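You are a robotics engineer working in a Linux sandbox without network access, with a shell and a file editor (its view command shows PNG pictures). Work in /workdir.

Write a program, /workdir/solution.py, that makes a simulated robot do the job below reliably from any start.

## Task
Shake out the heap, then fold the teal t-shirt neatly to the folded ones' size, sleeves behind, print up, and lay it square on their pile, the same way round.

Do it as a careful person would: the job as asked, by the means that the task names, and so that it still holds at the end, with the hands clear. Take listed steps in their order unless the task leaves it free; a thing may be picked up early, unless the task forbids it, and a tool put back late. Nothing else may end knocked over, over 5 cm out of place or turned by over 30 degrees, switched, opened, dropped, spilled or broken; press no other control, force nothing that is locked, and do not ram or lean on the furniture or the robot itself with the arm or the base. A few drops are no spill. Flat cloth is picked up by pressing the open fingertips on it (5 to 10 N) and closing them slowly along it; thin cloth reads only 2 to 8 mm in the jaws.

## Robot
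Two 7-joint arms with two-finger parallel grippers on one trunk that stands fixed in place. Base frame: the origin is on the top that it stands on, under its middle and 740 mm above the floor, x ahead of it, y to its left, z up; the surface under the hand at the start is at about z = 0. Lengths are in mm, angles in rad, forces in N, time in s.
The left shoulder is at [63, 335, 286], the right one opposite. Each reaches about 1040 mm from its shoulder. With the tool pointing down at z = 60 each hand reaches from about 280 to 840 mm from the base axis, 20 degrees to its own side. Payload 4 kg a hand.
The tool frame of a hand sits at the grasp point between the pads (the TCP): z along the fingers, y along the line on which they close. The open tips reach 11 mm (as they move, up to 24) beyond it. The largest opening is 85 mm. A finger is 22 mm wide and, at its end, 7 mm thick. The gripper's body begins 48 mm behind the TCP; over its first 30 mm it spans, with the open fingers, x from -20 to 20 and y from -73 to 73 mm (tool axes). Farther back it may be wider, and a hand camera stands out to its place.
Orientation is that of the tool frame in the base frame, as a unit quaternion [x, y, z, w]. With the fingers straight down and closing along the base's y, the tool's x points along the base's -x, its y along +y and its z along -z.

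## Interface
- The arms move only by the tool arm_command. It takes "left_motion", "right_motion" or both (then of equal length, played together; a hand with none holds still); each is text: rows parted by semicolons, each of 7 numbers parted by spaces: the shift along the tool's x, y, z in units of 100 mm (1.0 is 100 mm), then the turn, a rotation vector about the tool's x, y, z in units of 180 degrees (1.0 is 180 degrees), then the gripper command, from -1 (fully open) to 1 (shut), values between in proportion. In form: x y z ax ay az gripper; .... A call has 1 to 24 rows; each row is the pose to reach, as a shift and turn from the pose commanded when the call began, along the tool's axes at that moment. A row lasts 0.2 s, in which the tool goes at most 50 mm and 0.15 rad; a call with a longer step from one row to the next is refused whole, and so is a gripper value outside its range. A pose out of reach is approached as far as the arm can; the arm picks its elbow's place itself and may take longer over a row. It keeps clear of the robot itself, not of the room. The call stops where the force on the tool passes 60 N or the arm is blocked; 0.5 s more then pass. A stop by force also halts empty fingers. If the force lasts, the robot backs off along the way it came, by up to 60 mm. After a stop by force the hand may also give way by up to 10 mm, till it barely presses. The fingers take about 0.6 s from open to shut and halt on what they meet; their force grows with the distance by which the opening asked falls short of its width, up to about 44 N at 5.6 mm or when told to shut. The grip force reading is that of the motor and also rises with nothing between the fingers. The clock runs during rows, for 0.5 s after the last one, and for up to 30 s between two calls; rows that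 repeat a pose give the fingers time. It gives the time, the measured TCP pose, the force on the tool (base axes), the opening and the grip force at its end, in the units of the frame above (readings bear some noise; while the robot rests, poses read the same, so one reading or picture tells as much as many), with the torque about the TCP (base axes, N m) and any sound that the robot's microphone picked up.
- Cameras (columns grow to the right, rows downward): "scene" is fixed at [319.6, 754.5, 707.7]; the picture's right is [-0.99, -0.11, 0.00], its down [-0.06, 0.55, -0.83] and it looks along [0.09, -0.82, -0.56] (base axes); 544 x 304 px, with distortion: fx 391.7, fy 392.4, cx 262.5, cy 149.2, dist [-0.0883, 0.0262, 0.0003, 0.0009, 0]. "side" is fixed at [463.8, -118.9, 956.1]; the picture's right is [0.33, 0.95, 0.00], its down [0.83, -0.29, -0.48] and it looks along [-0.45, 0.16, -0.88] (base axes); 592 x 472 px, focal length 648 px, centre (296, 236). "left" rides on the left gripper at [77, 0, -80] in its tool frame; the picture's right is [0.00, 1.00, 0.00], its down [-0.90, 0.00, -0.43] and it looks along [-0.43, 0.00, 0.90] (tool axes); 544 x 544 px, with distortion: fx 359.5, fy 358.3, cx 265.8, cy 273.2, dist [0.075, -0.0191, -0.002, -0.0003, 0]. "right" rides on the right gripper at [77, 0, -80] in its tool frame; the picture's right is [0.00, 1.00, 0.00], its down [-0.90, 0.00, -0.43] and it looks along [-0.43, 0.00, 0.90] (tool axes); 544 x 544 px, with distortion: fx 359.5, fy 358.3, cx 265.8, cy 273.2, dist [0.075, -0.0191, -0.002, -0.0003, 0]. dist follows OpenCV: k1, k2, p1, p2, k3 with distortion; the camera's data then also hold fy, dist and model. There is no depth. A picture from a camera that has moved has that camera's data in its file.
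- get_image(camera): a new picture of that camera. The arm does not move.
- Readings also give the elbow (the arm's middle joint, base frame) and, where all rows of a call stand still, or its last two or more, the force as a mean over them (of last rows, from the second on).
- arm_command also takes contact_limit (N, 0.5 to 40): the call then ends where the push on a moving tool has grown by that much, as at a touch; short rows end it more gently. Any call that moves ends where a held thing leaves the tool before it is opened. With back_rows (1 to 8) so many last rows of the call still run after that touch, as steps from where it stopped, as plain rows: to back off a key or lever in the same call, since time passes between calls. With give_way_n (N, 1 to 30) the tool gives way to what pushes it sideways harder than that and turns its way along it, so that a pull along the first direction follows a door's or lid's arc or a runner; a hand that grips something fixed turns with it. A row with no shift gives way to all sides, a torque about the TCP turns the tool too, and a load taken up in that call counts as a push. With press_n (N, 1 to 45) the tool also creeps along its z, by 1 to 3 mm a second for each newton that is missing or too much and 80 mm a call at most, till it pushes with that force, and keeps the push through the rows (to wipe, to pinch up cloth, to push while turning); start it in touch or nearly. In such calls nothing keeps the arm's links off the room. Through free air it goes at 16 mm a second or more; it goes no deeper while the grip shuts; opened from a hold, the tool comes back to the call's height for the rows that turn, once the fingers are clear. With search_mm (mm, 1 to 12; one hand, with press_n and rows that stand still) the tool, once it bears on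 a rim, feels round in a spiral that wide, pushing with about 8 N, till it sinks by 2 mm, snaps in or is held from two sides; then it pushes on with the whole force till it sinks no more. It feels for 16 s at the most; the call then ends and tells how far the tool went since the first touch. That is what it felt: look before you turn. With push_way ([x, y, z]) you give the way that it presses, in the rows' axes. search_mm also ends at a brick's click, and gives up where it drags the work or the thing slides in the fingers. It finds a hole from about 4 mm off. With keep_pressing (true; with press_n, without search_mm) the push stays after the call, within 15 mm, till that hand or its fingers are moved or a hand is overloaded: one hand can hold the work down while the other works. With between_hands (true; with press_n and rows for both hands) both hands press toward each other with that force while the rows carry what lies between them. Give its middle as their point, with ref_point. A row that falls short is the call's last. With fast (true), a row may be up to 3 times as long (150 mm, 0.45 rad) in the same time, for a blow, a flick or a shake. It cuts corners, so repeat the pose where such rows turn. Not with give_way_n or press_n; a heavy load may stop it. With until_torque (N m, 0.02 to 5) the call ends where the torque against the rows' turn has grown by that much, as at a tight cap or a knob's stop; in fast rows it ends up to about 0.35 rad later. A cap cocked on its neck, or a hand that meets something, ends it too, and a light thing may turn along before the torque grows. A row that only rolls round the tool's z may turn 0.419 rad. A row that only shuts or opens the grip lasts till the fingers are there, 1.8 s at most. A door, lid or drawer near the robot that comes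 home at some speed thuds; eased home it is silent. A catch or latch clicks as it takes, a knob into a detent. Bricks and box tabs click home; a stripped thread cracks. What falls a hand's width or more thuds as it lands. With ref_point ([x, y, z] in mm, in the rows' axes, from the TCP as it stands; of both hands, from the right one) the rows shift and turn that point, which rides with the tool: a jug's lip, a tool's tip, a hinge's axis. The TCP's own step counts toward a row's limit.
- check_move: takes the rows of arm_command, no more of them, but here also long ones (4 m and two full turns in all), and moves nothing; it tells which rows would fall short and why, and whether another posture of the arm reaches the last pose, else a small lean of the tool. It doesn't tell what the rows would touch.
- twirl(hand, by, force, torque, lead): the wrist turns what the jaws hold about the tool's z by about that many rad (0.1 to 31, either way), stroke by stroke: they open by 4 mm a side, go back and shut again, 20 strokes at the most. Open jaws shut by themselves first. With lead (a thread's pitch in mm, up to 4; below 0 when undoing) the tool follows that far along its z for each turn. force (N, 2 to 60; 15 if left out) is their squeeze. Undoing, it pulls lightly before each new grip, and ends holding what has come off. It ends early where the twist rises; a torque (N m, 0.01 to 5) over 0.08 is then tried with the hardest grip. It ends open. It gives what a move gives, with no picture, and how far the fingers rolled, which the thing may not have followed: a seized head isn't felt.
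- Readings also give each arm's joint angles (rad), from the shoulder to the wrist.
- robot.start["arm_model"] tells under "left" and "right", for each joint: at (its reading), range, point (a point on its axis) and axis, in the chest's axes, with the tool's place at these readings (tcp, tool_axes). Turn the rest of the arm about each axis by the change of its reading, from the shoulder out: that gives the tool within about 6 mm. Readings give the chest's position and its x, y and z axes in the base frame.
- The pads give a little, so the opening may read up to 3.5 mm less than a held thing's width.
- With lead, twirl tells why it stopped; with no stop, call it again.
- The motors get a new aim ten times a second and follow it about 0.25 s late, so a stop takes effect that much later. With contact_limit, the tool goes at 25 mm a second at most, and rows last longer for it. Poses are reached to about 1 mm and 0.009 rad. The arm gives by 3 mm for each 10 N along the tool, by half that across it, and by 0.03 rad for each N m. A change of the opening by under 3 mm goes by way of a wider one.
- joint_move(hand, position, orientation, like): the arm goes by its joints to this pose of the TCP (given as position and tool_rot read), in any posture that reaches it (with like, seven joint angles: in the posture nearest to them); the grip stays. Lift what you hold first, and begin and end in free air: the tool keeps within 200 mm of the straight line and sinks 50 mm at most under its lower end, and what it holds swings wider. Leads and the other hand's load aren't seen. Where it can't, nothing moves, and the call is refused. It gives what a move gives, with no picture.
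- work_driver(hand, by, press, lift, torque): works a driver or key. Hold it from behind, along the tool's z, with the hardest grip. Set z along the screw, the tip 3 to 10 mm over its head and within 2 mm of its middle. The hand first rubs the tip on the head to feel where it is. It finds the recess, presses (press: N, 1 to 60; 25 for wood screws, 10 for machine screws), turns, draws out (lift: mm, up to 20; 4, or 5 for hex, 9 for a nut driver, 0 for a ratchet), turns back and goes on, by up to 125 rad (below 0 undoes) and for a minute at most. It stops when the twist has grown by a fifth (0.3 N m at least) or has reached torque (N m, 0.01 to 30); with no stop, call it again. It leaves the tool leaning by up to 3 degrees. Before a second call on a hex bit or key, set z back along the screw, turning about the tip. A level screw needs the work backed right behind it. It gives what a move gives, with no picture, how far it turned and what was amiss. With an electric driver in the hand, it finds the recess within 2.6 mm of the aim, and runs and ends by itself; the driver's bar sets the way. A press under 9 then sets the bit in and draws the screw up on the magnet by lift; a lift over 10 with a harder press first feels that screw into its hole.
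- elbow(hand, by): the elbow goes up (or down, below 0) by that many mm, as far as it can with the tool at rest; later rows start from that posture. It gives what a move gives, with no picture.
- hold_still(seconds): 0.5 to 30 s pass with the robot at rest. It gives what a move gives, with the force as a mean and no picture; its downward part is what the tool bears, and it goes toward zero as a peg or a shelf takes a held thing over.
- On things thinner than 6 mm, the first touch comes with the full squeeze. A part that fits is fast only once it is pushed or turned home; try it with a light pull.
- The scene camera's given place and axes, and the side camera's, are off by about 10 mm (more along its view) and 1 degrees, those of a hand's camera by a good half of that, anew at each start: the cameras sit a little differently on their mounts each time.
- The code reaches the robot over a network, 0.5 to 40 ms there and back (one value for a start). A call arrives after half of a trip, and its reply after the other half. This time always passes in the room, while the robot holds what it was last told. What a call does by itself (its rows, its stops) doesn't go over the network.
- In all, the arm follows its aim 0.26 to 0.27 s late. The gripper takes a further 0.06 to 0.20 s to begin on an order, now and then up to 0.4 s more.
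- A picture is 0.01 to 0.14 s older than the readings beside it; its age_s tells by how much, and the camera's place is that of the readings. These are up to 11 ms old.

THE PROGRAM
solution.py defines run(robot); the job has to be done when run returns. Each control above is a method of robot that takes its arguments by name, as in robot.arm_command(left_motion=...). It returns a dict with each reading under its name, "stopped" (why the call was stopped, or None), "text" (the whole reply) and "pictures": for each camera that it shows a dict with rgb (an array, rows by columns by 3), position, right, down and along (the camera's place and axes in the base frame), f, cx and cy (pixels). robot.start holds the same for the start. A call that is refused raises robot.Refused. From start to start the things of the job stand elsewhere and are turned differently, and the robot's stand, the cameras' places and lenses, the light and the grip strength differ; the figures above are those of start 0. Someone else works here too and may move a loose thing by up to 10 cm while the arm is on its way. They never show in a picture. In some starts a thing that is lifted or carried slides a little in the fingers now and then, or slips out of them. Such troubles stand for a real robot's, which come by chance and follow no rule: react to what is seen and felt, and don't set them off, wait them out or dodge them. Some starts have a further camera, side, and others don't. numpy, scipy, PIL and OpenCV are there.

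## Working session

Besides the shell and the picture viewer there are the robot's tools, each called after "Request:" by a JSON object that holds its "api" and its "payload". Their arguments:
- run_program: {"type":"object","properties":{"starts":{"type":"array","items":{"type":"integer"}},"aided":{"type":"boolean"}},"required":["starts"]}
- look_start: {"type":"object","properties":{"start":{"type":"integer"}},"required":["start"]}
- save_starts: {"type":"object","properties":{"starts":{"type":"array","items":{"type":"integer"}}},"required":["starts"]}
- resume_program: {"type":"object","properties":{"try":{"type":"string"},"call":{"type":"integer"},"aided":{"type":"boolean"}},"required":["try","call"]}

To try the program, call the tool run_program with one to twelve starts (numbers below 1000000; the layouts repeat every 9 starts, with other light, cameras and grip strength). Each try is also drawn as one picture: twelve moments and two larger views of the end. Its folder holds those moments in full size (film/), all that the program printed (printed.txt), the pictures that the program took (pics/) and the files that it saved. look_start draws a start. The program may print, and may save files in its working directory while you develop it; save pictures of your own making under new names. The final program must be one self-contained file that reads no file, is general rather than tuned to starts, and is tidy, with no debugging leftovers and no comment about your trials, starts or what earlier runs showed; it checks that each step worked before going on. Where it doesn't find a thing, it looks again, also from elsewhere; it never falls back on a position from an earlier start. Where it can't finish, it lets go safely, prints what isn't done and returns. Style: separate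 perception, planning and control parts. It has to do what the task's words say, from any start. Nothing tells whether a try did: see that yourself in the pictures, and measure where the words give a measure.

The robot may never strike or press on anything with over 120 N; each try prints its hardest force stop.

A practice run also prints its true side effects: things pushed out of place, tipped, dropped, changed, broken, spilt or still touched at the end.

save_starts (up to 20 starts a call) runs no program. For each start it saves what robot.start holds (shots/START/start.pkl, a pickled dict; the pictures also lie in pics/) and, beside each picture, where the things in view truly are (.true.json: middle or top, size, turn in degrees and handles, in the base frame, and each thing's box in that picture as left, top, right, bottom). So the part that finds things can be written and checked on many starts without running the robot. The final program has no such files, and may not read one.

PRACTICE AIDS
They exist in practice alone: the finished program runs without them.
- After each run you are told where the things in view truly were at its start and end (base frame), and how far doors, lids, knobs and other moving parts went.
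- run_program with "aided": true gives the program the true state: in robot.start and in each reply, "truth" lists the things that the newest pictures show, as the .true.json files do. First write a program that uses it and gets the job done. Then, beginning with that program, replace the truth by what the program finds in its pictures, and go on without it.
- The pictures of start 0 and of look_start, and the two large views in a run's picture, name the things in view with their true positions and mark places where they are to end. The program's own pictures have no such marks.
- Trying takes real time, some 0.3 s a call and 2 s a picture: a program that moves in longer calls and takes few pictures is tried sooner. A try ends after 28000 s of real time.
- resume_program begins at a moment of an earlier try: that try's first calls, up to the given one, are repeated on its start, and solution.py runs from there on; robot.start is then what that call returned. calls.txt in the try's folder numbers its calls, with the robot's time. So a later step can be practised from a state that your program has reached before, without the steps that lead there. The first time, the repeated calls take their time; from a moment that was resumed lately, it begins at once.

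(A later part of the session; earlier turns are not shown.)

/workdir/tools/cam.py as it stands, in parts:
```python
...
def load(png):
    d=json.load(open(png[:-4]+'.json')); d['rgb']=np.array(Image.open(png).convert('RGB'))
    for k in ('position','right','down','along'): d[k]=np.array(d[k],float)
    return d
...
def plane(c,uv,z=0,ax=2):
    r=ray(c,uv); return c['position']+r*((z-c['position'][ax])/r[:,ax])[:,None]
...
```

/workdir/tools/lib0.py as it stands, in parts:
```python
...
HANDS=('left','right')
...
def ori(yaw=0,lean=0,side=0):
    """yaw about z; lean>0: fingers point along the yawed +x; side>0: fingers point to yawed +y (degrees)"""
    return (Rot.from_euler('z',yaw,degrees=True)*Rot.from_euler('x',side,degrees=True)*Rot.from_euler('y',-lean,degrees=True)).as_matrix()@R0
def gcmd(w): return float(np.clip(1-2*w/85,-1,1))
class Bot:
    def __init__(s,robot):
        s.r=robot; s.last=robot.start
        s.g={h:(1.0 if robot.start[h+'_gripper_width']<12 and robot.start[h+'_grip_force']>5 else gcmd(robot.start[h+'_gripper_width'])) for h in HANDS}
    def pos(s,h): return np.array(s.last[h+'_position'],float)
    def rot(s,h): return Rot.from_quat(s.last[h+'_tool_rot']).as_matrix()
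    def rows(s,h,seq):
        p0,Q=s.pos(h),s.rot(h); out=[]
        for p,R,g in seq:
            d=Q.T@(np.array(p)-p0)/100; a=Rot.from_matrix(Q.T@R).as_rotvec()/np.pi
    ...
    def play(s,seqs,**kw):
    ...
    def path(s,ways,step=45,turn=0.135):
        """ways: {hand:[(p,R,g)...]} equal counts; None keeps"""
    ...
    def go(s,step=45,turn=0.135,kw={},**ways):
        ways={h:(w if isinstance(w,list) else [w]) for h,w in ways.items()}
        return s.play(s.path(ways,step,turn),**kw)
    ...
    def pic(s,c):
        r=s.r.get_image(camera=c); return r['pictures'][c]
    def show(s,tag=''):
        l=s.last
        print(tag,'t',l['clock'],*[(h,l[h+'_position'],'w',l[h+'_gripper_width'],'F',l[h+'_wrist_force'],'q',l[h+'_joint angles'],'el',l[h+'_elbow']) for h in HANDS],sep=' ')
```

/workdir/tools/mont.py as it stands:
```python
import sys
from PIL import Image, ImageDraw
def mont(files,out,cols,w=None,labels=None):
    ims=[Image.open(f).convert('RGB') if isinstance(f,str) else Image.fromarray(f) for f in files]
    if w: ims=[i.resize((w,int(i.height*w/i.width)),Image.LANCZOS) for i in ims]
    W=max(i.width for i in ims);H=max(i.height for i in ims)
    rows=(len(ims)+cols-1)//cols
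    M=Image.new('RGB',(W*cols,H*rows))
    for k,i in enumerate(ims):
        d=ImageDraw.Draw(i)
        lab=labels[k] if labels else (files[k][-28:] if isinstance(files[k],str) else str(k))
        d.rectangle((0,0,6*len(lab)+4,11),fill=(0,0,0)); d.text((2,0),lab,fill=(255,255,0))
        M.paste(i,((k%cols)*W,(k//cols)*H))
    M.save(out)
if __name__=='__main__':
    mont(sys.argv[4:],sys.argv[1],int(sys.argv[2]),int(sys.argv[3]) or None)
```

View /workdir/view/a.png

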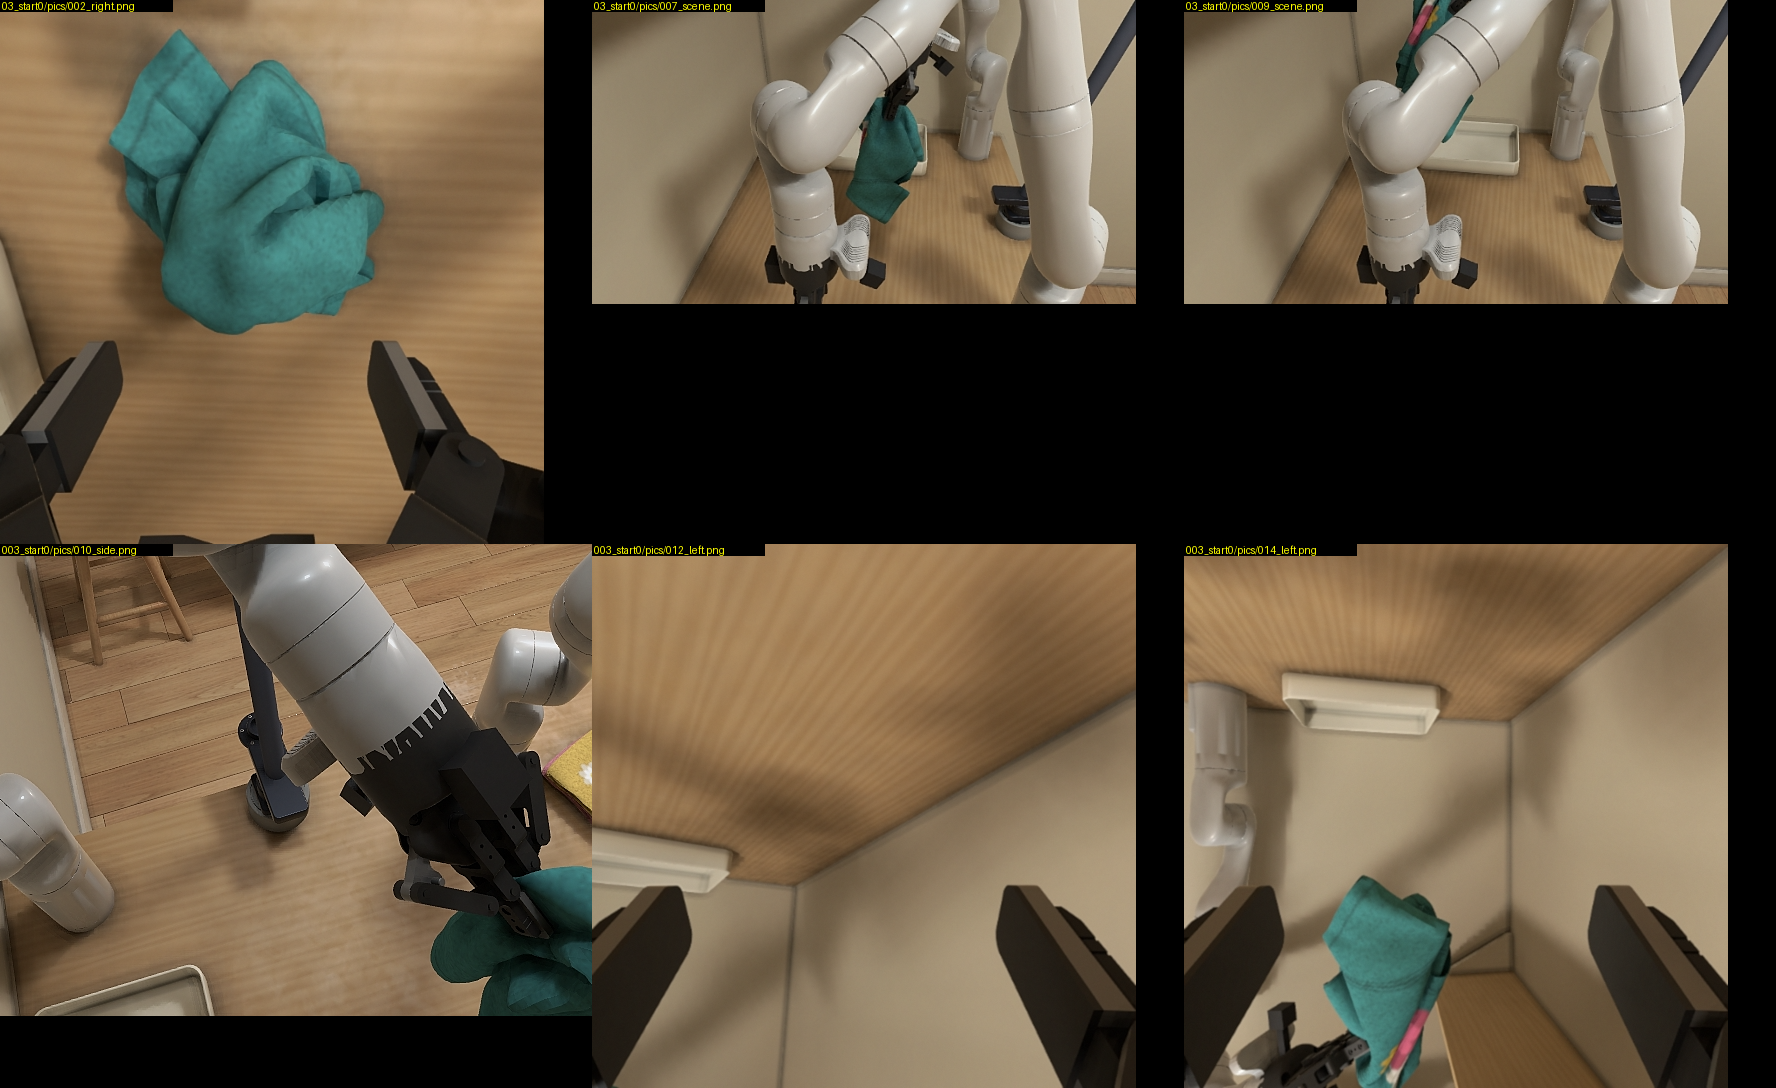

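```bash
cd /workdir; R=$(ls -d runs/* | tail -1); cat $R/calls.txt; ls -l --time-style=full-iso $R $R/pics | cut -c24-; 
cat > /tmp/a.py <<'E'
import sys; sys.path.insert(0,'tools')
from cam import *
c=load('runs/003_start0/pics/014_left.png')
print('corner',plane(c,[[327,177]]))
print('shelf on right wall',plane(c,[[328,425],[262,432]],-440,1))
print('shelf on front wall',plane(c,[[328,425],[440,543]],730,0))
E
python3 /tmp/a.py
```

```text
1 2.5 s arm_command
2 2.5 s get_image
3 4.3 s arm_command
4 15.2 s arm_command
5 17.9 s arm_command
6 17.9 s get_image
7 19.7 s arm_command
8 19.7 s get_image
9 19.7 s get_image
10 23.0 s arm_command
11 23.0 s get_image
12 24.5 s arm_command
13 24.6 s get_image


t    262 1970-01-01 00:00:00.000000000 +0000 calls.txt
t   4096 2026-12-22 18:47:41.954306367 +0000 film
t 821297 1970-01-01 00:00:00.000000000 +0000 film.png
t   4096 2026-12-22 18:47:16.905838634 +0000 pics
t   3609 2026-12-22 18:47:16.910305451 +0000 printed.txt
t   3666 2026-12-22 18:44:55.300256264 +0000 solution.py



t    270 1970-01-01 00:00:00.000000000 +0000 000_left.json
t 302629 1970-01-01 00:00:00.000000000 +0000 000_left.png
t    270 1970-01-01 00:00:00.000000000 +0000 000_right.json
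t 325283 1970-01-01 00:00:00.000000000 +0000 000_right.png
t    274 1970-01-01 00:00:00.000000000 +0000 000_scene.json
t 206284 1970-01-01 00:00:00.000000000 +0000 000_scene.png
t    195 1970-01-01 00:00:00.000000000 +0000 000_side.json
t 400048 1970-01-01 00:00:00.000000000 +0000 000_side.png
t    266 1970-01-01 00:00:00.000000000 +0000 002_right.json
t 338227 1970-01-01 00:00:00.000000000 +0000 002_right.png
t    274 1970-01-01 00:00:00.000000000 +0000 007_scene.json
t 207528 1970-01-01 00:00:00.000000000 +0000 007_scene.png
t    274 1970-01-01 00:00:00.000000000 +0000 009_scene.json
t 204687 1970-01-01 00:00:00.000000000 +0000 009_scene.png
t    195 1970-01-01 00:00:00.000000000 +0000 010_side.json
t 395877 1970-01-01 00:00:00.000000000 +0000 010_side.png
t    274 1970-01-01 00:00:00.000000000 +0000 012_left.json
t 303139 1970-01-01 00:00:00.000000000 +0000 012_left.png
t    270 1970-01-01 00:00:00.000000000 +0000 014_left.json
t 338592 1970-01-01 00:00:00.000000000 +0000 014_left.png
corner [[ 742.85630466 -422.94121614    0.        ]]
shelf on right wall [[ 755.72554577 -440.          701.39944872]
 [ 566.06374179 -440.          708.3047153 ]]
shelf on front wall [[ 730.         -368.23602207  669.61288535]
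 [ 730.           78.93317571  640.4746906 ]]
```

```bash
cd /workdir; pip list 2>/dev/null | head -30; which gcc g++ cc clang
cat > tools/kin.py <<'E'
import numpy as np, pickle
from scipy.spatial.transform import Rotation as Rot
M=pickle.load(open('/workdir/shots/0/start.pkl','rb'))['arm_model']
def fk(h,q):
    m=M[h]; R=np.eye(3); t=np.array([0,0,285.6]); pts=[];ax=[]
    for i in range(7):
        p=R@np.array(m['point'][i])+t; a=R@np.array(m['axis'][i]); a/=np.linalg.norm(a); pts.append(p); ax.append(a)
        D=Rot.from_rotvec(a*(q[i]-m['at'][i])).as_matrix(); R=D@R; t=D@(t-p)+p
    return R@np.array(m['tcp'])+t, R@np.array(m['tool_axes']).T, np.array(pts), np.array(ax)
def ik(h,q,p,Rt,n=40):
    q=np.array(q,float); lim=np.array(M[h]['range'])
    for _ in range(n):
        tp,R,pts,ax=fk(h,q); e=np.r_[(p-tp)/300,Rot.from_matrix(Rt@R.T).as_rotvec()]
        if np.abs(e).max()<1e-3: break
        J=np.vstack([np.cross(ax,tp-pts).T/300,ax.T]); dq=J.T@np.linalg.solve(J@J.T+1e-3*np.eye(6),e)
        q=np.clip(q+dq*min(1,.2/np.abs(dq).max()),lim[:,0],lim[:,1])
    return q,np.linalg.norm(e[:3])*300,np.linalg.norm(e[3:])
def follow(h,q,p1,R1):
    p0,R0,_,_=fk(h,q); v=Rot.from_matrix(R0.T@R1).as_rotvec(); p1=np.array(p1,float)
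    for t in np.linspace(0,1,12)[1:]:
        q,ep,er=ik(h,q,p0+(p1-p0)*t,R0@Rot.from_rotvec(v*t).as_matrix())
    return q,ep,er
E
cat > /tmp/a.py <<'E'
import sys; sys.path.insert(0,'tools')
from kin import *; from lib0 import ori
np.set_printoptions(precision=2,suppress=True,linewidth=200)
def seq(h,L):
    q=M[h]['at']
    for p,o in L:
        q,ep,er=follow(h,q,p,ori(*o)); _,_,pts,_=fk(h,q); print(h,p,o,q,'err %.0f %.2f'%(ep,er),'el',pts[3].round(),'wr',pts[5].round())
seq('right',[((204,22,200),(0,0)),((204,22,70),(0,0)),((330,60,350),(20,15)),((380,60,550),(30,55))])
seq('left',[((421,420,200),(0,0)),((420,480,250),(-60,40)),((420,440,300),(-80,65))])
seq('left',[((400,300,330),(-100,0)),((230,130,495),(-180,-25)),((300,90,100),(-200,0)),((300,90,10),(-200,0)),((400,130,400),(-210,-20)),((420,60,620),(-220,-60)),((450,480,30),(-200,0))])
seq('right',[((330,-200,300),(-90,0)),((230,100,495),(-180,-25)),((450,-100,10),(-150,0)),((420,200,620),(-130,-60)),((450,-100,30),(-150,0))])
E
python3 /tmp/a.py
```

```text
right (204, 22, 200) (0, 0) [ 0.75  0.35 -0.56  1.87  0.22  0.99  1.74] err 0 0.00 el [ 167. -238.  682.] wr [204.  22. 509.]
right (204, 22, 70) (0, 0) [ 0.88  0.58 -0.42  2.04  0.41  0.6   1.56] err 0 0.00 el [ 211. -157.  638.] wr [204.  22. 380.]
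right (330, 60, 350) (20, 15) [ 0.65  0.29 -0.58  1.46  0.37  1.28  2.21] err 0 0.00 el [ 157. -264.  690.] wr [255.  32. 649.]
right (380, 60, 550) (30, 55) [ 0.59 -0.07 -0.54  1.56  0.61  0.9   2.31] err 0 0.00 el [  35. -354.  705.] wr [161. -67. 728.]
left (421, 420, 200) (0, 0) [ 0.5   0.38  1.    1.93 -0.38  1.03 -2.48] err 0 0.00 el [206. 259. 674.] wr [421. 420. 510.]
left (420, 480, 250) (-60, 40) [-0.41  0.45  0.68  1.83 -0.85  1.49 -0.69] err 0 0.00 el [227. 409. 664.] wr [320. 652. 487.]
left (420, 440, 300) (-80, 65) [-0.59  0.66  0.49  1.62 -0.9   1.97 -0.47] err 0 0.00 el [274. 481. 615.] wr [371. 716. 431.]
left (400, 300, 330) (-100, 0) [ 0.69  0.08  0.66  1.72 -0.05  1.36 -1.41] err 0 0.00 el [ 93. 312. 705.] wr [400. 300. 639.]
left (230, 130, 495) (-180, -25) [ 1.26 -0.24 -0.07  1.55  0.41  1.71 -1.25] err 0 0.00 el [ 34. 427. 694.] wr [ 99. 130. 776.]
left (300, 90, 100) (-200, 0) [ 0.98  0.41  0.26  2.16 -0.18  0.59 -0.24] err 0 0.00 el [159. 193. 671.] wr [300.  90. 410.]
left (300, 90, 10) (-200, 0) [ 0.88  0.65  0.13  2.22 -0.28  0.29 -0.15] err 0 0.00 el [226. 138. 621.] wr [300.  90. 320.]
left (400, 130, 400) (-210, -20) [ 0.95 -0.08  0.39  1.69  0.05  1.18 -0.05] err 0 0.00 el [ 47. 358. 705.] wr [308. 183. 691.]
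left (420, 60, 620) (-220, -60) [ 1.02 -0.31  0.26  1.59  0.14  0.81 -0.06] err 0 0.00 el [ -3. 442. 686.] wr [215. 232. 775.]
left (450, 480, 30) (-200, 0) [ 2.39 -0.73  2.67  1.97  0.59  0.58  0.23] err 0 0.00 el [276. 507. 600.] wr [450. 480. 340.]
right (330, -200, 300) (-90, 0) [ 0.2   0.01 -0.25  1.88  0.    1.26  1.12] err 0 0.00 el [  63. -335.  706.] wr [ 330. -200.  610.]
right (230, 100, 495) (-180, -25) [ 1.08  0.39 -0.72  0.95  0.73  1.9  -1.53] err 0 0.00 el [ 139. -196.  677.] wr [ 99. 100. 776.]
right (450, -100, 10) (-150, 0) [ 0.15  0.87 -0.6   1.82  0.75  0.69 -0.66] err 0 0.00 el [ 377. -290.  559.] wr [ 450. -100.  320.]
right (420, 200, 620) (-130, -60) [ 0.36  0.29 -1.02  1.14  0.72  0.89 -0.53] err 0 0.00 el [ 170. -298.  691.] wr [248.  -5. 775.]
right (450, -100, 30) (-150, 0) [ 0.12  0.84 -0.64  1.81  0.72  0.74 -0.64] err 0 0.00 el [ 369. -299.  569.] wr [ 450. -100.  340.]which: no gcc in (/usr/local/sbin:/usr/local/bin:/usr/sbin:/usr/bin:/sbin:/bin)
which: no g++ in (/usr/local/sbin:/usr/local/bin:/usr/sbin:/usr/bin:/sbin:/bin)
which: no cc in (/usr/local/sbin:/usr/local/bin:/usr/sbin:/usr/bin:/sbin:/bin)
which: no clang in (/usr/local/sbin:/usr/local/bin:/usr/sbin:/usr/bin:/sbin:/bin)
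```

```bash
cd /workdir; cat >> tools/lib0.py <<'E'
    def shirt(s):
        for t in s.last.get('truth',[]):
            if t['name'].startswith('teal'): return t
    def brief(s,tag,h):
        l=s.last; print(tag,'t',l['clock'],h,l[h+'_position'],'w',l[h+'_gripper_width'],'gf',l[h+'_grip_force'],'F',l[h+'_wrist_force'],'el',l[h+'_elbow'],'stop',l['stopped'])
    def truth(s,tag=''):
        t=s.shirt()
        if t: print(tag,'TRUTH own',t['own_corners'],'neck',t['neck'],'open',t['lies_open'],'top',t['top_z'],'c',t['centre'])
        return t
    def pinch(s,hs,w0=40,n=7,hold=3,steps=5):
        seqs={h:[(s.pos(h),s.rot(h),gcmd(w0))]*hold+[(s.pos(h),s.rot(h),gcmd(w0*(1-(i+1)/steps))) for i in range(steps)] for h in hs}
        s.play(seqs,press_n=n)
        for h in hs: s.brief('pinch',h)
    def shake(s,hs,amp=(0,0,60),n=3):
        seqs={}
        for h in hs:
            p,R=s.pos(h),s.rot(h); seqs[h]=[(p-np.array(amp)*k,R,1.0) for _ in range(n) for k in (1,0)]+[(p,R,1.0)]
        s.play(seqs,fast=True)
E
cat > exp1.py <<'E'
def run(robot):
    b=Bot(robot); t=b.truth()
    c=np.array(max(t['corners'],key=lambda p:p[0])); m=np.array(t['centre']); u=(m-c)[:2]; u/=np.linalg.norm(u); g=c[:2]+u*18
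    yaw=np.degrees(np.arctan2(u[1],u[0]))%180-270; print('grasp',g,yaw)
    b.go(left=[((400,300,300),ori(-90,0),gcmd(40)),((g[0],g[1],130),ori(yaw))],right=[((380,-200,320),ori(-70,0)),((400,-200,300),ori(-150,0))])
    b.show(); b.pic('left')
    b.go(left=((g[0],g[1],32),None)); b.brief('down','left')
    b.pinch(['left']); b.pic('left')
    b.go(left=[((g[0]+20,g[1],150),None),((400,130,400),ori(-210,-20)),((430,130,620),ori(-220,-60))],right=[((400,-200,300),None),((400,-220,260),ori(-110,-30)),((400,-250,260),ori(-90,-60))]); b.show('up')
    b.pic('right'); b.truth()
    b.shake(['left'],(0,0,110)); b.brief('shaken','left'); b.pic('right'); b.truth()
    b.go(left=[((430,-20,480),ori(-230,-40)),((450,450,60),ori(-180,-10))],right=[((350,-220,350),ori(-140,-30)),((250,0,480),ori(-180,-25))]); b.show('laid')
    b.pic('right'); b.truth()
E
cat tools/lib0.py exp1.py > solution.py
cat > tools/res.sh <<'E'
#!/bin/bash
# usage: res.sh N [cols] [width] : print + montage for last N runs
cd /workdir; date; F=""
for R in $(ls -d runs/* | tail -${1:-1}); do echo "== $R $(stat -c %y $R/solution.py | cut -c12-19) -> $(stat -c %y $R/printed.txt | cut -c12-19)"; cut -c1-${CUT:-260} $R/printed.txt | tail -${TAIL:-40}; F="$F $(ls $R/pics/*.png | grep -v /000_)"; done
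python3 tools/mont.py view/a.png ${2:-5} ${3:-380} $F
E
chmod +x tools/res.sh
```

```text
(no output)
```

Request:
{"api": "run_program", "payload": {"starts": [0,3], "aided": true}}

```text
start 0: the program ran to its end; ended at 23 s after 12 calls; force stops 0; side effects: shirt is still touched; picture: runs/004_start0/film.png
truly, at the start (base frame, mm): teal t-shirt middle [204.0, 22.0, 32.0], its own corners (two of the hem, then the upper outer ends) [[200.0, 101.0, 1.0], [209.0, 29.0, 1.0], [106.0, -27.0, 1.0], [281.0, 77.0, 1.0]], the middle of its top edge [182.0, -62.0, 5.0], 20% lying open; shirt basket middle [361.0, -305.0, 25.0], turned 178.0 degrees
truly, at the end (base frame, mm): teal t-shirt middle [437.0, 252.0, 16.0], its own corners (two of the hem, then the upper outer ends) [[470.0, 245.0, 2.0], [374.0, 58.0, 2.0], [444.0, 95.0, 1.0], [460.0, 456.0, 15.0]], the middle of its top edge [512.0, 231.0, 2.0], 40% lying open; folded yellow t-shirt middle [174.0, 534.0, 31.0], turned -70.0 degrees; folded pink t-shirt middle [172.0, 540.0, 10.0], turned -73.0 degrees
 TRUTH own [[200.0, 101.0, 1.0], [209.0, 29.0, 1.0], [106.0, -27.0, 1.0], [281.0, 77.0, 1.0]] neck [182.0, -62.0, 5.0] open 0.2 top 111.0 c [204.0, 22.0, 32.0]
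grasp [289.32310628  82.57940546] -234.62524815612392
 t 7.4 ('left', [289.7, 82.0, 131.0], 'w', 40.4, 'F', [-0.2, 0.1, -0.4], 'q', [0.888, 0.333, 0.087, 2.121, -0.045, 0.689, 0.182], 'el', [151.8, 225.5, 685.7]) ('right', [399.8, -200.5, 300.3], 'w', 85.2, 'F', [0.7, 0.5, -0.1], 'q', [0.272, 0.154, -0.103, 1.714, 0.016, 1.274, 0.148], 'el', [121.2, -317.5, 700.4])
down t 8.6 left [288.9, 82.7, 30.2] w 40.4 gf 0.1 F [-0.3, 0.1, -0.6] el [216.8, 158.9, 639.4] stop None
pinch t 11.5 left [288.8, 82.3, 29.0] w 2.5 gf 44.0 F [-1.3, 0.2, 6.7] el [221.2, 159.7, 637.1] stop None
STOP stopped in row 13 (right hand): the arm was blocked; the commanded pose is now the measured one
up t 14.9 ('left', [404.3, 127.4, 448.4], 'w', 2.0, 'F', [-1.0, 1.2, -0.3], 'q', [0.745, -0.161, 0.187, 1.67, 0.03, 1.124, 0.003], 'el', [14.9, 382.5, 701.9]) ('right', [399.0, -218.1, 264.9], 'w', 85.2, 'F', [0.8, -0.7, 0.9], 'q', [-0.468, 0.127, -0.278, 2.091, -0.714, 1.018, 1.932], 'el', [108.0, -359.8, 704.1])
 TRUTH own [[454.0, 105.0, 162.0], [371.0, 136.0, 2.0], [416.0, 146.0, 9.0], [427.0, 122.0, 411.0]] neck [427.0, 66.0, 192.0] open 0.1 top 433.0 c [412.0, 125.0, 207.0]
shaken t 18.1 left [404.2, 125.6, 446.6] w 2.0 gf 43.5 F [0.3, -0.2, -0.6] el [13.6, 376.2, 699.1] stop None
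 TRUTH own [[454.0, 112.0, 158.0], [353.0, 126.0, 2.0], [393.0, 143.0, 14.0], [427.0, 121.0, 409.0]] neck [427.0, 68.0, 188.0] open 0.11 top 431.0 c [403.0, 123.0, 204.0]
laid t 22.8 ('left', [449.5, 451.5, 58.2], 'w', 2.0, 'F', [0.4, 0.1, -0.1], 'q', [-0.04, 0.571, 0.424, 2.149, -0.787, 0.414, 1.101], 'el', [289.4, 343.4, 635.9]) ('right', [250.7, -0.4, 479.1], 'w', 85.2, 'F', [0.8, 0.4, 0.0], 'q', [-0.941, -0.78, -0.942, 1.319, -0.623, 1.768, -0.288], 'el', [-124.3, -94.5, 582.1])
 TRUTH own [[470.0, 245.0, 2.0], [374.0, 58.0, 2.0], [444.0, 95.0, 1.0], [460.0, 456.0, 15.0]] neck [512.0, 231.0, 2.0] open 0.4 top 42.0 c [437.0, 252.0, 16.0]

start 3: the program ran to its end; ended at 23 s after 12 calls; force stops 0; side effects: shirt is still touched; picture: runs/004_start3/film.png
truly, at the start (base frame, mm): teal t-shirt middle [186.0, 28.0, 32.0], its own corners (two of the hem, then the upper outer ends) [[190.0, -51.0, 1.0], [181.0, 21.0, 1.0], [284.0, 77.0, 1.0], [109.0, -27.0, 1.0]], the middle of its top edge [208.0, 112.0, 5.0], 20% lying open; shirt basket middle [342.0, -280.0, 25.0], turned 168.0 degrees
truly, at the end (base frame, mm): teal t-shirt middle [431.0, 206.0, 18.0], its own corners (two of the hem, then the upper outer ends) [[374.0, 63.0, 2.0], [409.0, 137.0, 26.0], [446.0, 452.0, 25.0], [455.0, 19.0, 5.0]], the middle of its top edge [361.0, 245.0, 4.0], 34% lying open; folded yellow t-shirt middle [128.0, 533.0, 31.0], turned -70.0 degrees
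 TRUTH own [[190.0, -51.0, 1.0], [181.0, 21.0, 1.0], [284.0, 77.0, 1.0], [109.0, -27.0, 1.0]] neck [208.0, 112.0, 5.0] open 0.2 top 111.0 c [186.0, 28.0, 32.0]
grasp [286.34696487  69.16798559] -247.69379494509235
 t 7.7 ('left', [287.4, 69.2, 130.4], 'w', 40.7, 'F', [-1.4, -0.3, -0.6], 'q', [0.688, 0.36, -0.208, 2.093, 0.112, 0.696, 0.216], 'el', [178.2, 240.2, 682.2]) ('right', [400.3, -200.4, 300.2], 'w', 85.1, 'F', [-0.7, -0.4, -0.9], 'q', [0.131, 0.162, -0.274, 1.71, 0.051, 1.272, 0.11], 'el', [126.2, -328.5, 700.0])
down t 8.9 left [285.4, 70.3, 32.9] w 40.7 gf 0.1 F [-0.5, 0.0, 1.0] el [234.7, 171.6, 634.9] stop None
pinch t 12.5 left [285.9, 69.3, 26.4] w 2.5 gf 35.6 F [-1.0, -0.7, 7.4] el [239.2, 167.8, 626.9] stop None
STOP stopped in row 13 (right hand): the arm was blocked (upper arm on something outside); the commanded pose is now the measured one
up t 15.7 ('left', [402.3, 131.1, 426.0], 'w', 2.5, 'F', [-0.8, -0.2, -0.7], 'q', [0.403, -0.115, -0.093, 1.676, -0.033, 1.145, 0.045], 'el', [17.5, 351.5, 703.3]) ('right', [398.7, -223.4, 260.3], 'w', 85.1, 'F', [0.1, 0.6, -0.4], 'q', [-0.693, 0.131, -0.546, 2.091, -0.641, 0.955, 1.798], 'el', [96.5, -369.9, 704.5])
 TRUTH own [[367.0, 65.0, 2.0], [442.0, 155.0, 84.0], [410.0, 133.0, 394.0], [391.0, 198.0, 1.0]] neck [442.0, 82.0, 171.0] open 0.13 top 417.0 c [406.0, 136.0, 148.0]
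shaken t 18.8 left [403.5, 131.5, 425.4] w 2.5 gf 35.5 F [0.4, 0.9, -0.6] el [17.7, 350.9, 704.9] stop None
 TRUTH own [[367.0, 64.0, 2.0], [428.0, 157.0, 81.0], [410.0, 132.0, 392.0], [393.0, 196.0, 1.0]] neck [426.0, 71.0, 171.0] open 0.12 top 416.0 c [402.0, 136.0, 148.0]
laid t 23.4 ('left', [448.0, 449.2, 58.3], 'w', 2.5, 'F', [-0.4, -0.3, -0.9], 'q', [-0.192, 0.546, 0.211, 2.149, -0.539, 0.339, 0.86], 'el', [274.3, 376.2, 640.9]) ('right', [249.8, -1.3, 480.0], 'w', 85.1, 'F', [-0.4, 0.3, -0.8], 'q', [-0.934, -0.777, -0.944, 1.316, -0.616, 1.768, -0.288], 'el', [-126.6, -94.4, 580.6])
 TRUTH own [[374.0, 63.0, 2.0], [409.0, 137.0, 26.0], [447.0, 452.0, 25.0], [455.0, 19.0, 5.0]] neck [361.0, 245.0, 4.0] open 0.34 top 51.0 c [431.0, 206.0, 18.0]
```

```bash
cd /workdir; tools/res.sh 2
```

```text
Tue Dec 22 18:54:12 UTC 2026
== runs/004_start0 18:52:16 -> 18:53:47
 TRUTH own [[200.0, 101.0, 1.0], [209.0, 29.0, 1.0], [106.0, -27.0, 1.0], [281.0, 77.0, 1.0]] neck [182.0, -62.0, 5.0] open 0.2 top 111.0 c [204.0, 22.0, 32.0]
grasp [289.32310628  82.57940546] -234.62524815612392
 t 7.4 ('left', [289.7, 82.0, 131.0], 'w', 40.4, 'F', [-0.2, 0.1, -0.4], 'q', [0.888, 0.333, 0.087, 2.121, -0.045, 0.689, 0.182], 'el', [151.8, 225.5, 685.7]) ('right', [399.8, -200.5, 300.3], 'w', 85.2, 'F', [0.7, 0.5, -0.1], 'q', [0.272, 0.154, -0.103, 1.714
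down t 8.6 left [288.9, 82.7, 30.2] w 40.4 gf 0.1 F [-0.3, 0.1, -0.6] el [216.8, 158.9, 639.4] stop None
pinch t 11.5 left [288.8, 82.3, 29.0] w 2.5 gf 44.0 F [-1.3, 0.2, 6.7] el [221.2, 159.7, 637.1] stop None
STOP stopped in row 13 (right hand): the arm was blocked; the commanded pose is now the measured one
up t 14.9 ('left', [404.3, 127.4, 448.4], 'w', 2.0, 'F', [-1.0, 1.2, -0.3], 'q', [0.745, -0.161, 0.187, 1.67, 0.03, 1.124, 0.003], 'el', [14.9, 382.5, 701.9]) ('right', [399.0, -218.1, 264.9], 'w', 85.2, 'F', [0.8, -0.7, 0.9], 'q', [-0.468, 0.127, -0.278, 2.09
 TRUTH own [[454.0, 105.0, 162.0], [371.0, 136.0, 2.0], [416.0, 146.0, 9.0], [427.0, 122.0, 411.0]] neck [427.0, 66.0, 192.0] open 0.1 top 433.0 c [412.0, 125.0, 207.0]
shaken t 18.1 left [404.2, 125.6, 446.6] w 2.0 gf 43.5 F [0.3, -0.2, -0.6] el [13.6, 376.2, 699.1] stop None
 TRUTH own [[454.0, 112.0, 158.0], [353.0, 126.0, 2.0], [393.0, 143.0, 14.0], [427.0, 121.0, 409.0]] neck [427.0, 68.0, 188.0] open 0.11 top 431.0 c [403.0, 123.0, 204.0]
laid t 22.8 ('left', [449.5, 451.5, 58.2], 'w', 2.0, 'F', [0.4, 0.1, -0.1], 'q', [-0.04, 0.571, 0.424, 2.149, -0.787, 0.414, 1.101], 'el', [289.4, 343.4, 635.9]) ('right', [250.7, -0.4, 479.1], 'w', 85.2, 'F', [0.8, 0.4, 0.0], 'q', [-0.941, -0.78, -0.942, 1.31
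 TRUTH own [[470.0, 245.0, 2.0], [374.0, 58.0, 2.0], [444.0, 95.0, 1.0], [460.0, 456.0, 15.0]] neck [512.0, 231.0, 2.0] open 0.4 top 42.0 c [437.0, 252.0, 16.0]
== runs/004_start3 18:52:15 -> 18:53:46
 TRUTH own [[190.0, -51.0, 1.0], [181.0, 21.0, 1.0], [284.0, 77.0, 1.0], [109.0, -27.0, 1.0]] neck [208.0, 112.0, 5.0] open 0.2 top 111.0 c [186.0, 28.0, 32.0]
grasp [286.34696487  69.16798559] -247.69379494509235
 t 7.7 ('left', [287.4, 69.2, 130.4], 'w', 40.7, 'F', [-1.4, -0.3, -0.6], 'q', [0.688, 0.36, -0.208, 2.093, 0.112, 0.696, 0.216], 'el', [178.2, 240.2, 682.2]) ('right', [400.3, -200.4, 300.2], 'w', 85.1, 'F', [-0.7, -0.4, -0.9], 'q', [0.131, 0.162, -0.274, 1.7
down t 8.9 left [285.4, 70.3, 32.9] w 40.7 gf 0.1 F [-0.5, 0.0, 1.0] el [234.7, 171.6, 634.9] stop None
pinch t 12.5 left [285.9, 69.3, 26.4] w 2.5 gf 35.6 F [-1.0, -0.7, 7.4] el [239.2, 167.8, 626.9] stop None
STOP stopped in row 13 (right hand): the arm was blocked (upper arm on something outside); the commanded pose is now the measured one
up t 15.7 ('left', [402.3, 131.1, 426.0], 'w', 2.5, 'F', [-0.8, -0.2, -0.7], 'q', [0.403, -0.115, -0.093, 1.676, -0.033, 1.145, 0.045], 'el', [17.5, 351.5, 703.3]) ('right', [398.7, -223.4, 260.3], 'w', 85.1, 'F', [0.1, 0.6, -0.4], 'q', [-0.693, 0.131, -0.546,
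 TRUTH own [[367.0, 65.0, 2.0], [442.0, 155.0, 84.0], [410.0, 133.0, 394.0], [391.0, 198.0, 1.0]] neck [442.0, 82.0, 171.0] open 0.13 top 417.0 c [406.0, 136.0, 148.0]
shaken t 18.8 left [403.5, 131.5, 425.4] w 2.5 gf 35.5 F [0.4, 0.9, -0.6] el [17.7, 350.9, 704.9] stop None
 TRUTH own [[367.0, 64.0, 2.0], [428.0, 157.0, 81.0], [410.0, 132.0, 392.0], [393.0, 196.0, 1.0]] neck [426.0, 71.0, 171.0] open 0.12 top 416.0 c [402.0, 136.0, 148.0]
laid t 23.4 ('left', [448.0, 449.2, 58.3], 'w', 2.5, 'F', [-0.4, -0.3, -0.9], 'q', [-0.192, 0.546, 0.211, 2.149, -0.539, 0.339, 0.86], 'el', [274.3, 376.2, 640.9]) ('right', [249.8, -1.3, 480.0], 'w', 85.1, 'F', [-0.4, 0.3, -0.8], 'q', [-0.934, -0.777, -0.944,
 TRUTH own [[374.0, 63.0, 2.0], [409.0, 137.0, 26.0], [447.0, 452.0, 25.0], [455.0, 19.0, 5.0]] neck [361.0, 245.0, 4.0] open 0.34 top 51.0 c [431.0, 206.0, 18.0]
```

View /workdir/view/a.png

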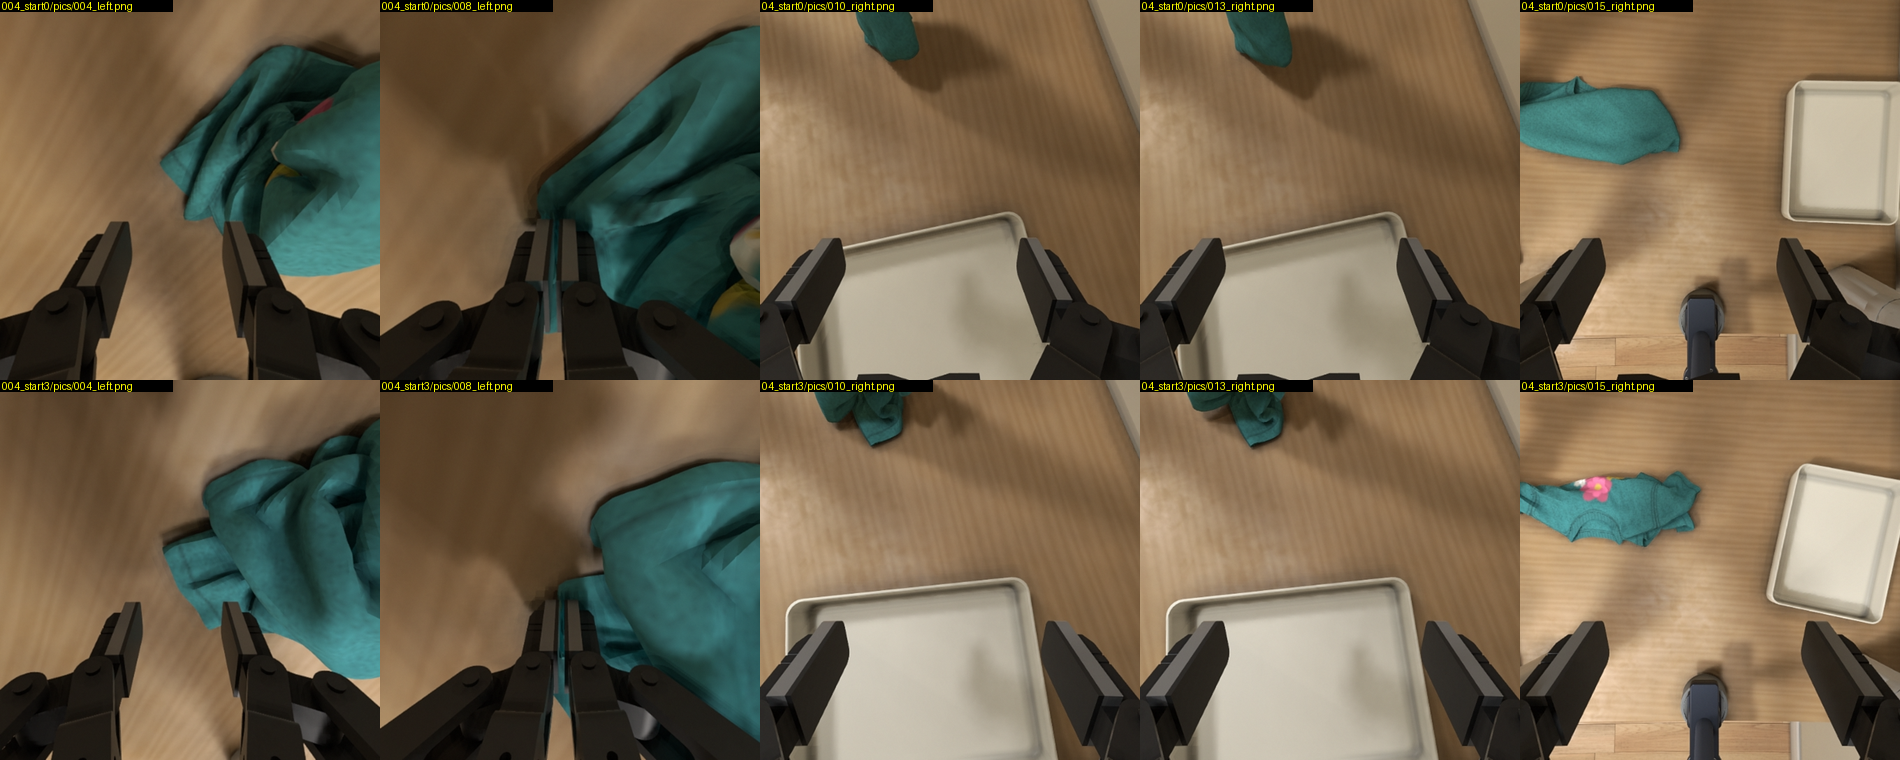

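```bash
cd /workdir
cat >> tools/lib0.py <<'E'
    def fk(s,h,q):
        m=MODEL[h]; R=np.eye(3); t=np.array([0,0,285.6]); pts=[];ax=[]
        for i in range(7):
            p=R@np.array(m['point'][i])+t; a=R@np.array(m['axis'][i]); a/=np.linalg.norm(a); pts.append(p); ax.append(a)
            D=cv2.Rodrigues(a*(q[i]-m['at'][i]))[0]; R=D@R; t=D@(t-p)+p
        return R@np.array(m['tcp'])+t, R@np.array(m['tool_axes']).T, np.array(pts), np.array(ax)
    def ik(s,h,q,p,Rt,n=60):
        q=np.array(q,float); lim=np.array(MODEL[h]['range'])
        for _ in range(n):
            tp,R,pts,ax=s.fk(h,q); e=np.r_[(p-tp)/300,Rot.from_matrix(Rt@R.T).as_rotvec()]
            if np.abs(e).max()<1e-3: break
            J=np.vstack([np.cross(ax,tp-pts).T/300,ax.T]); dq=J.T@np.linalg.solve(J@J.T+1e-3*np.eye(6),e)
            q=np.clip(q+dq*min(1,.2/np.abs(dq).max()),lim[:,0],lim[:,1])
        return q
    def jm(s,h,p,R,sw=0.0):
        p=np.array(p,float); w=p-309.5*R[:,2]; sg=1 if h=='right' else -1
        d=np.arctan2(w[1]+330*sg,w[0]-60)
        q=s.ik(h,[sg*d+sw,.4,sw,1.6,0,1.1,0],p,R)
        s.last=s.r.joint_move(hand=h,position=[float(v) for v in p],orientation=[float(v) for v in Rot.from_matrix(R).as_quat()],like=[float(v) for v in q])
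        if s.last['stopped']: print('STOP',s.last['stopped'])
E
python3 - <<'E'
import pickle,re
M=pickle.load(open('/workdir/shots/0/start.pkl','rb'))['arm_model']
s=open('/workdir/tools/lib0.py').read()
s=s.replace("class Bot:","MODEL="+repr(M)+"\nclass Bot:")
open('/workdir/tools/lib0.py','w').write(s)
E
cat > exp1.py <<'E'
def yawfor(u,mid=-180):
    """yaw whose closing axis lies along u"""
    a=np.degrees(np.arctan2(u[1],u[0]))+90
    return (a-mid+90)%180-90+mid
def run(robot):
    b=Bot(robot); t=b.truth(); var=int(robot.start['left_position'][0]*10)%2
    own=np.array(t['own_corners']); k=2 if own[2,0]>own[3,0] else 3
    c=np.array(max(t['corners'],key=lambda p:p[0])); m=np.array(t['centre']); u=(m-c)[:2]; u/=np.linalg.norm(u); g=c[:2]+u*18
    b.jm('left',(g[0],g[1],220),ori(yawfor(u,-220))); b.jm('right',(400,-180,280),ori(-150),.2); b.brief('jm','right')
    b.go(left=((g[0],g[1],32),None,gcmd(40)))
    b.pinch(['left'])
    b.go(left=[((g[0]+20,g[1],150),None),((400,130,400),ori(-210,-20)),((430,130,560),ori(-220,-50))])
    b.shake(['left'],(0,0,100),2); b.truth('hang')
    b.go(left=[((400,-30,440),ori(-230,-40)),((400,400,60),ori(-180,-10))]); 
    b.jm('right',(220,130,480),ori(-180,-25)); b.brief('look','right')
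    b.pic('right'); t=b.truth('line')
    c=np.array(t['own_corners'][5-k]); g=c[:2]+[0,15]
    b.go(right=[((g[0],g[1],200),ori(-180),gcmd(40))],left=((400,400,60),ori(-180))); b.pic('right')
    b.go(right=((g[0],g[1],36),None)); b.pinch(['right'])
    d=np.linalg.norm(b.pos('left')[:2]-g)
    x0,x1=(170,580) if var else (610,220)
    l0,l1=(0,-25) if var else (-45,0)
    b.go(right=((400,130-d/2,200),None),left=((400,130+d/2,200),None))
    b.go(right=((400,130-d/2,470),ori(-180,-25)),left=((400,130+d/2,470),ori(-180,-25))); b.truth('two')
    for i in range(4):
        d+=12; b.go(right=((400,130-d/2,470),),left=((400,130+d/2,470),)); print(d,b.last['left_wrist_force'],b.last['right_wrist_force'])
        if b.last['right_wrist_force'][1]>2.5: break
    b.pic('scene'); b.pic('left'); b.truth('taut')
    b.shake(HANDS,(0,0,80),2); b.truth('shaken')
    b.go(right=((x0,130-d/2,400),ori(-180,l0)),left=((x0,130+d/2,400),ori(-180,l0))); b.brief('x0','right'); b.truth('x0')
    b.go(right=((x1,130-d/2,35),ori(-180,l1)),left=((x1,130+d/2,35),ori(-180,l1))); b.truth('laid')
    b.go(right=[(None,None,gcmd(40))],left=[(None,None,gcmd(40))])
    b.go(right=[((x1,130-d/2,150),None),((220,130,480),ori(-180,-25),-1)],left=[((x1,130+d/2,150),None),((400,520,250),ori(-180,0))])
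    b.pic('right'); b.truth('end')
E
cat tools/lib0.py exp1.py > solution.py; python3 -c "
import pickle
for i in range(9): print(i,int(pickle.load(open(f'shots/{i}/start.pkl','rb'))['left_position'][0]*10)%2)"
sed -i 's/cut -c1-${CUT:-260} $R\/printed.txt | tail -${TAIL:-40};/[ -n "$TAIL" ] \&\& cut -c1-${CUT:-260} $R\/printed.txt | tail -${TAIL};/' tools/res.sh
```

```text
0 1
1 0
2 0
3 1
4 1
5 0
6 1
7 0
8 0
```

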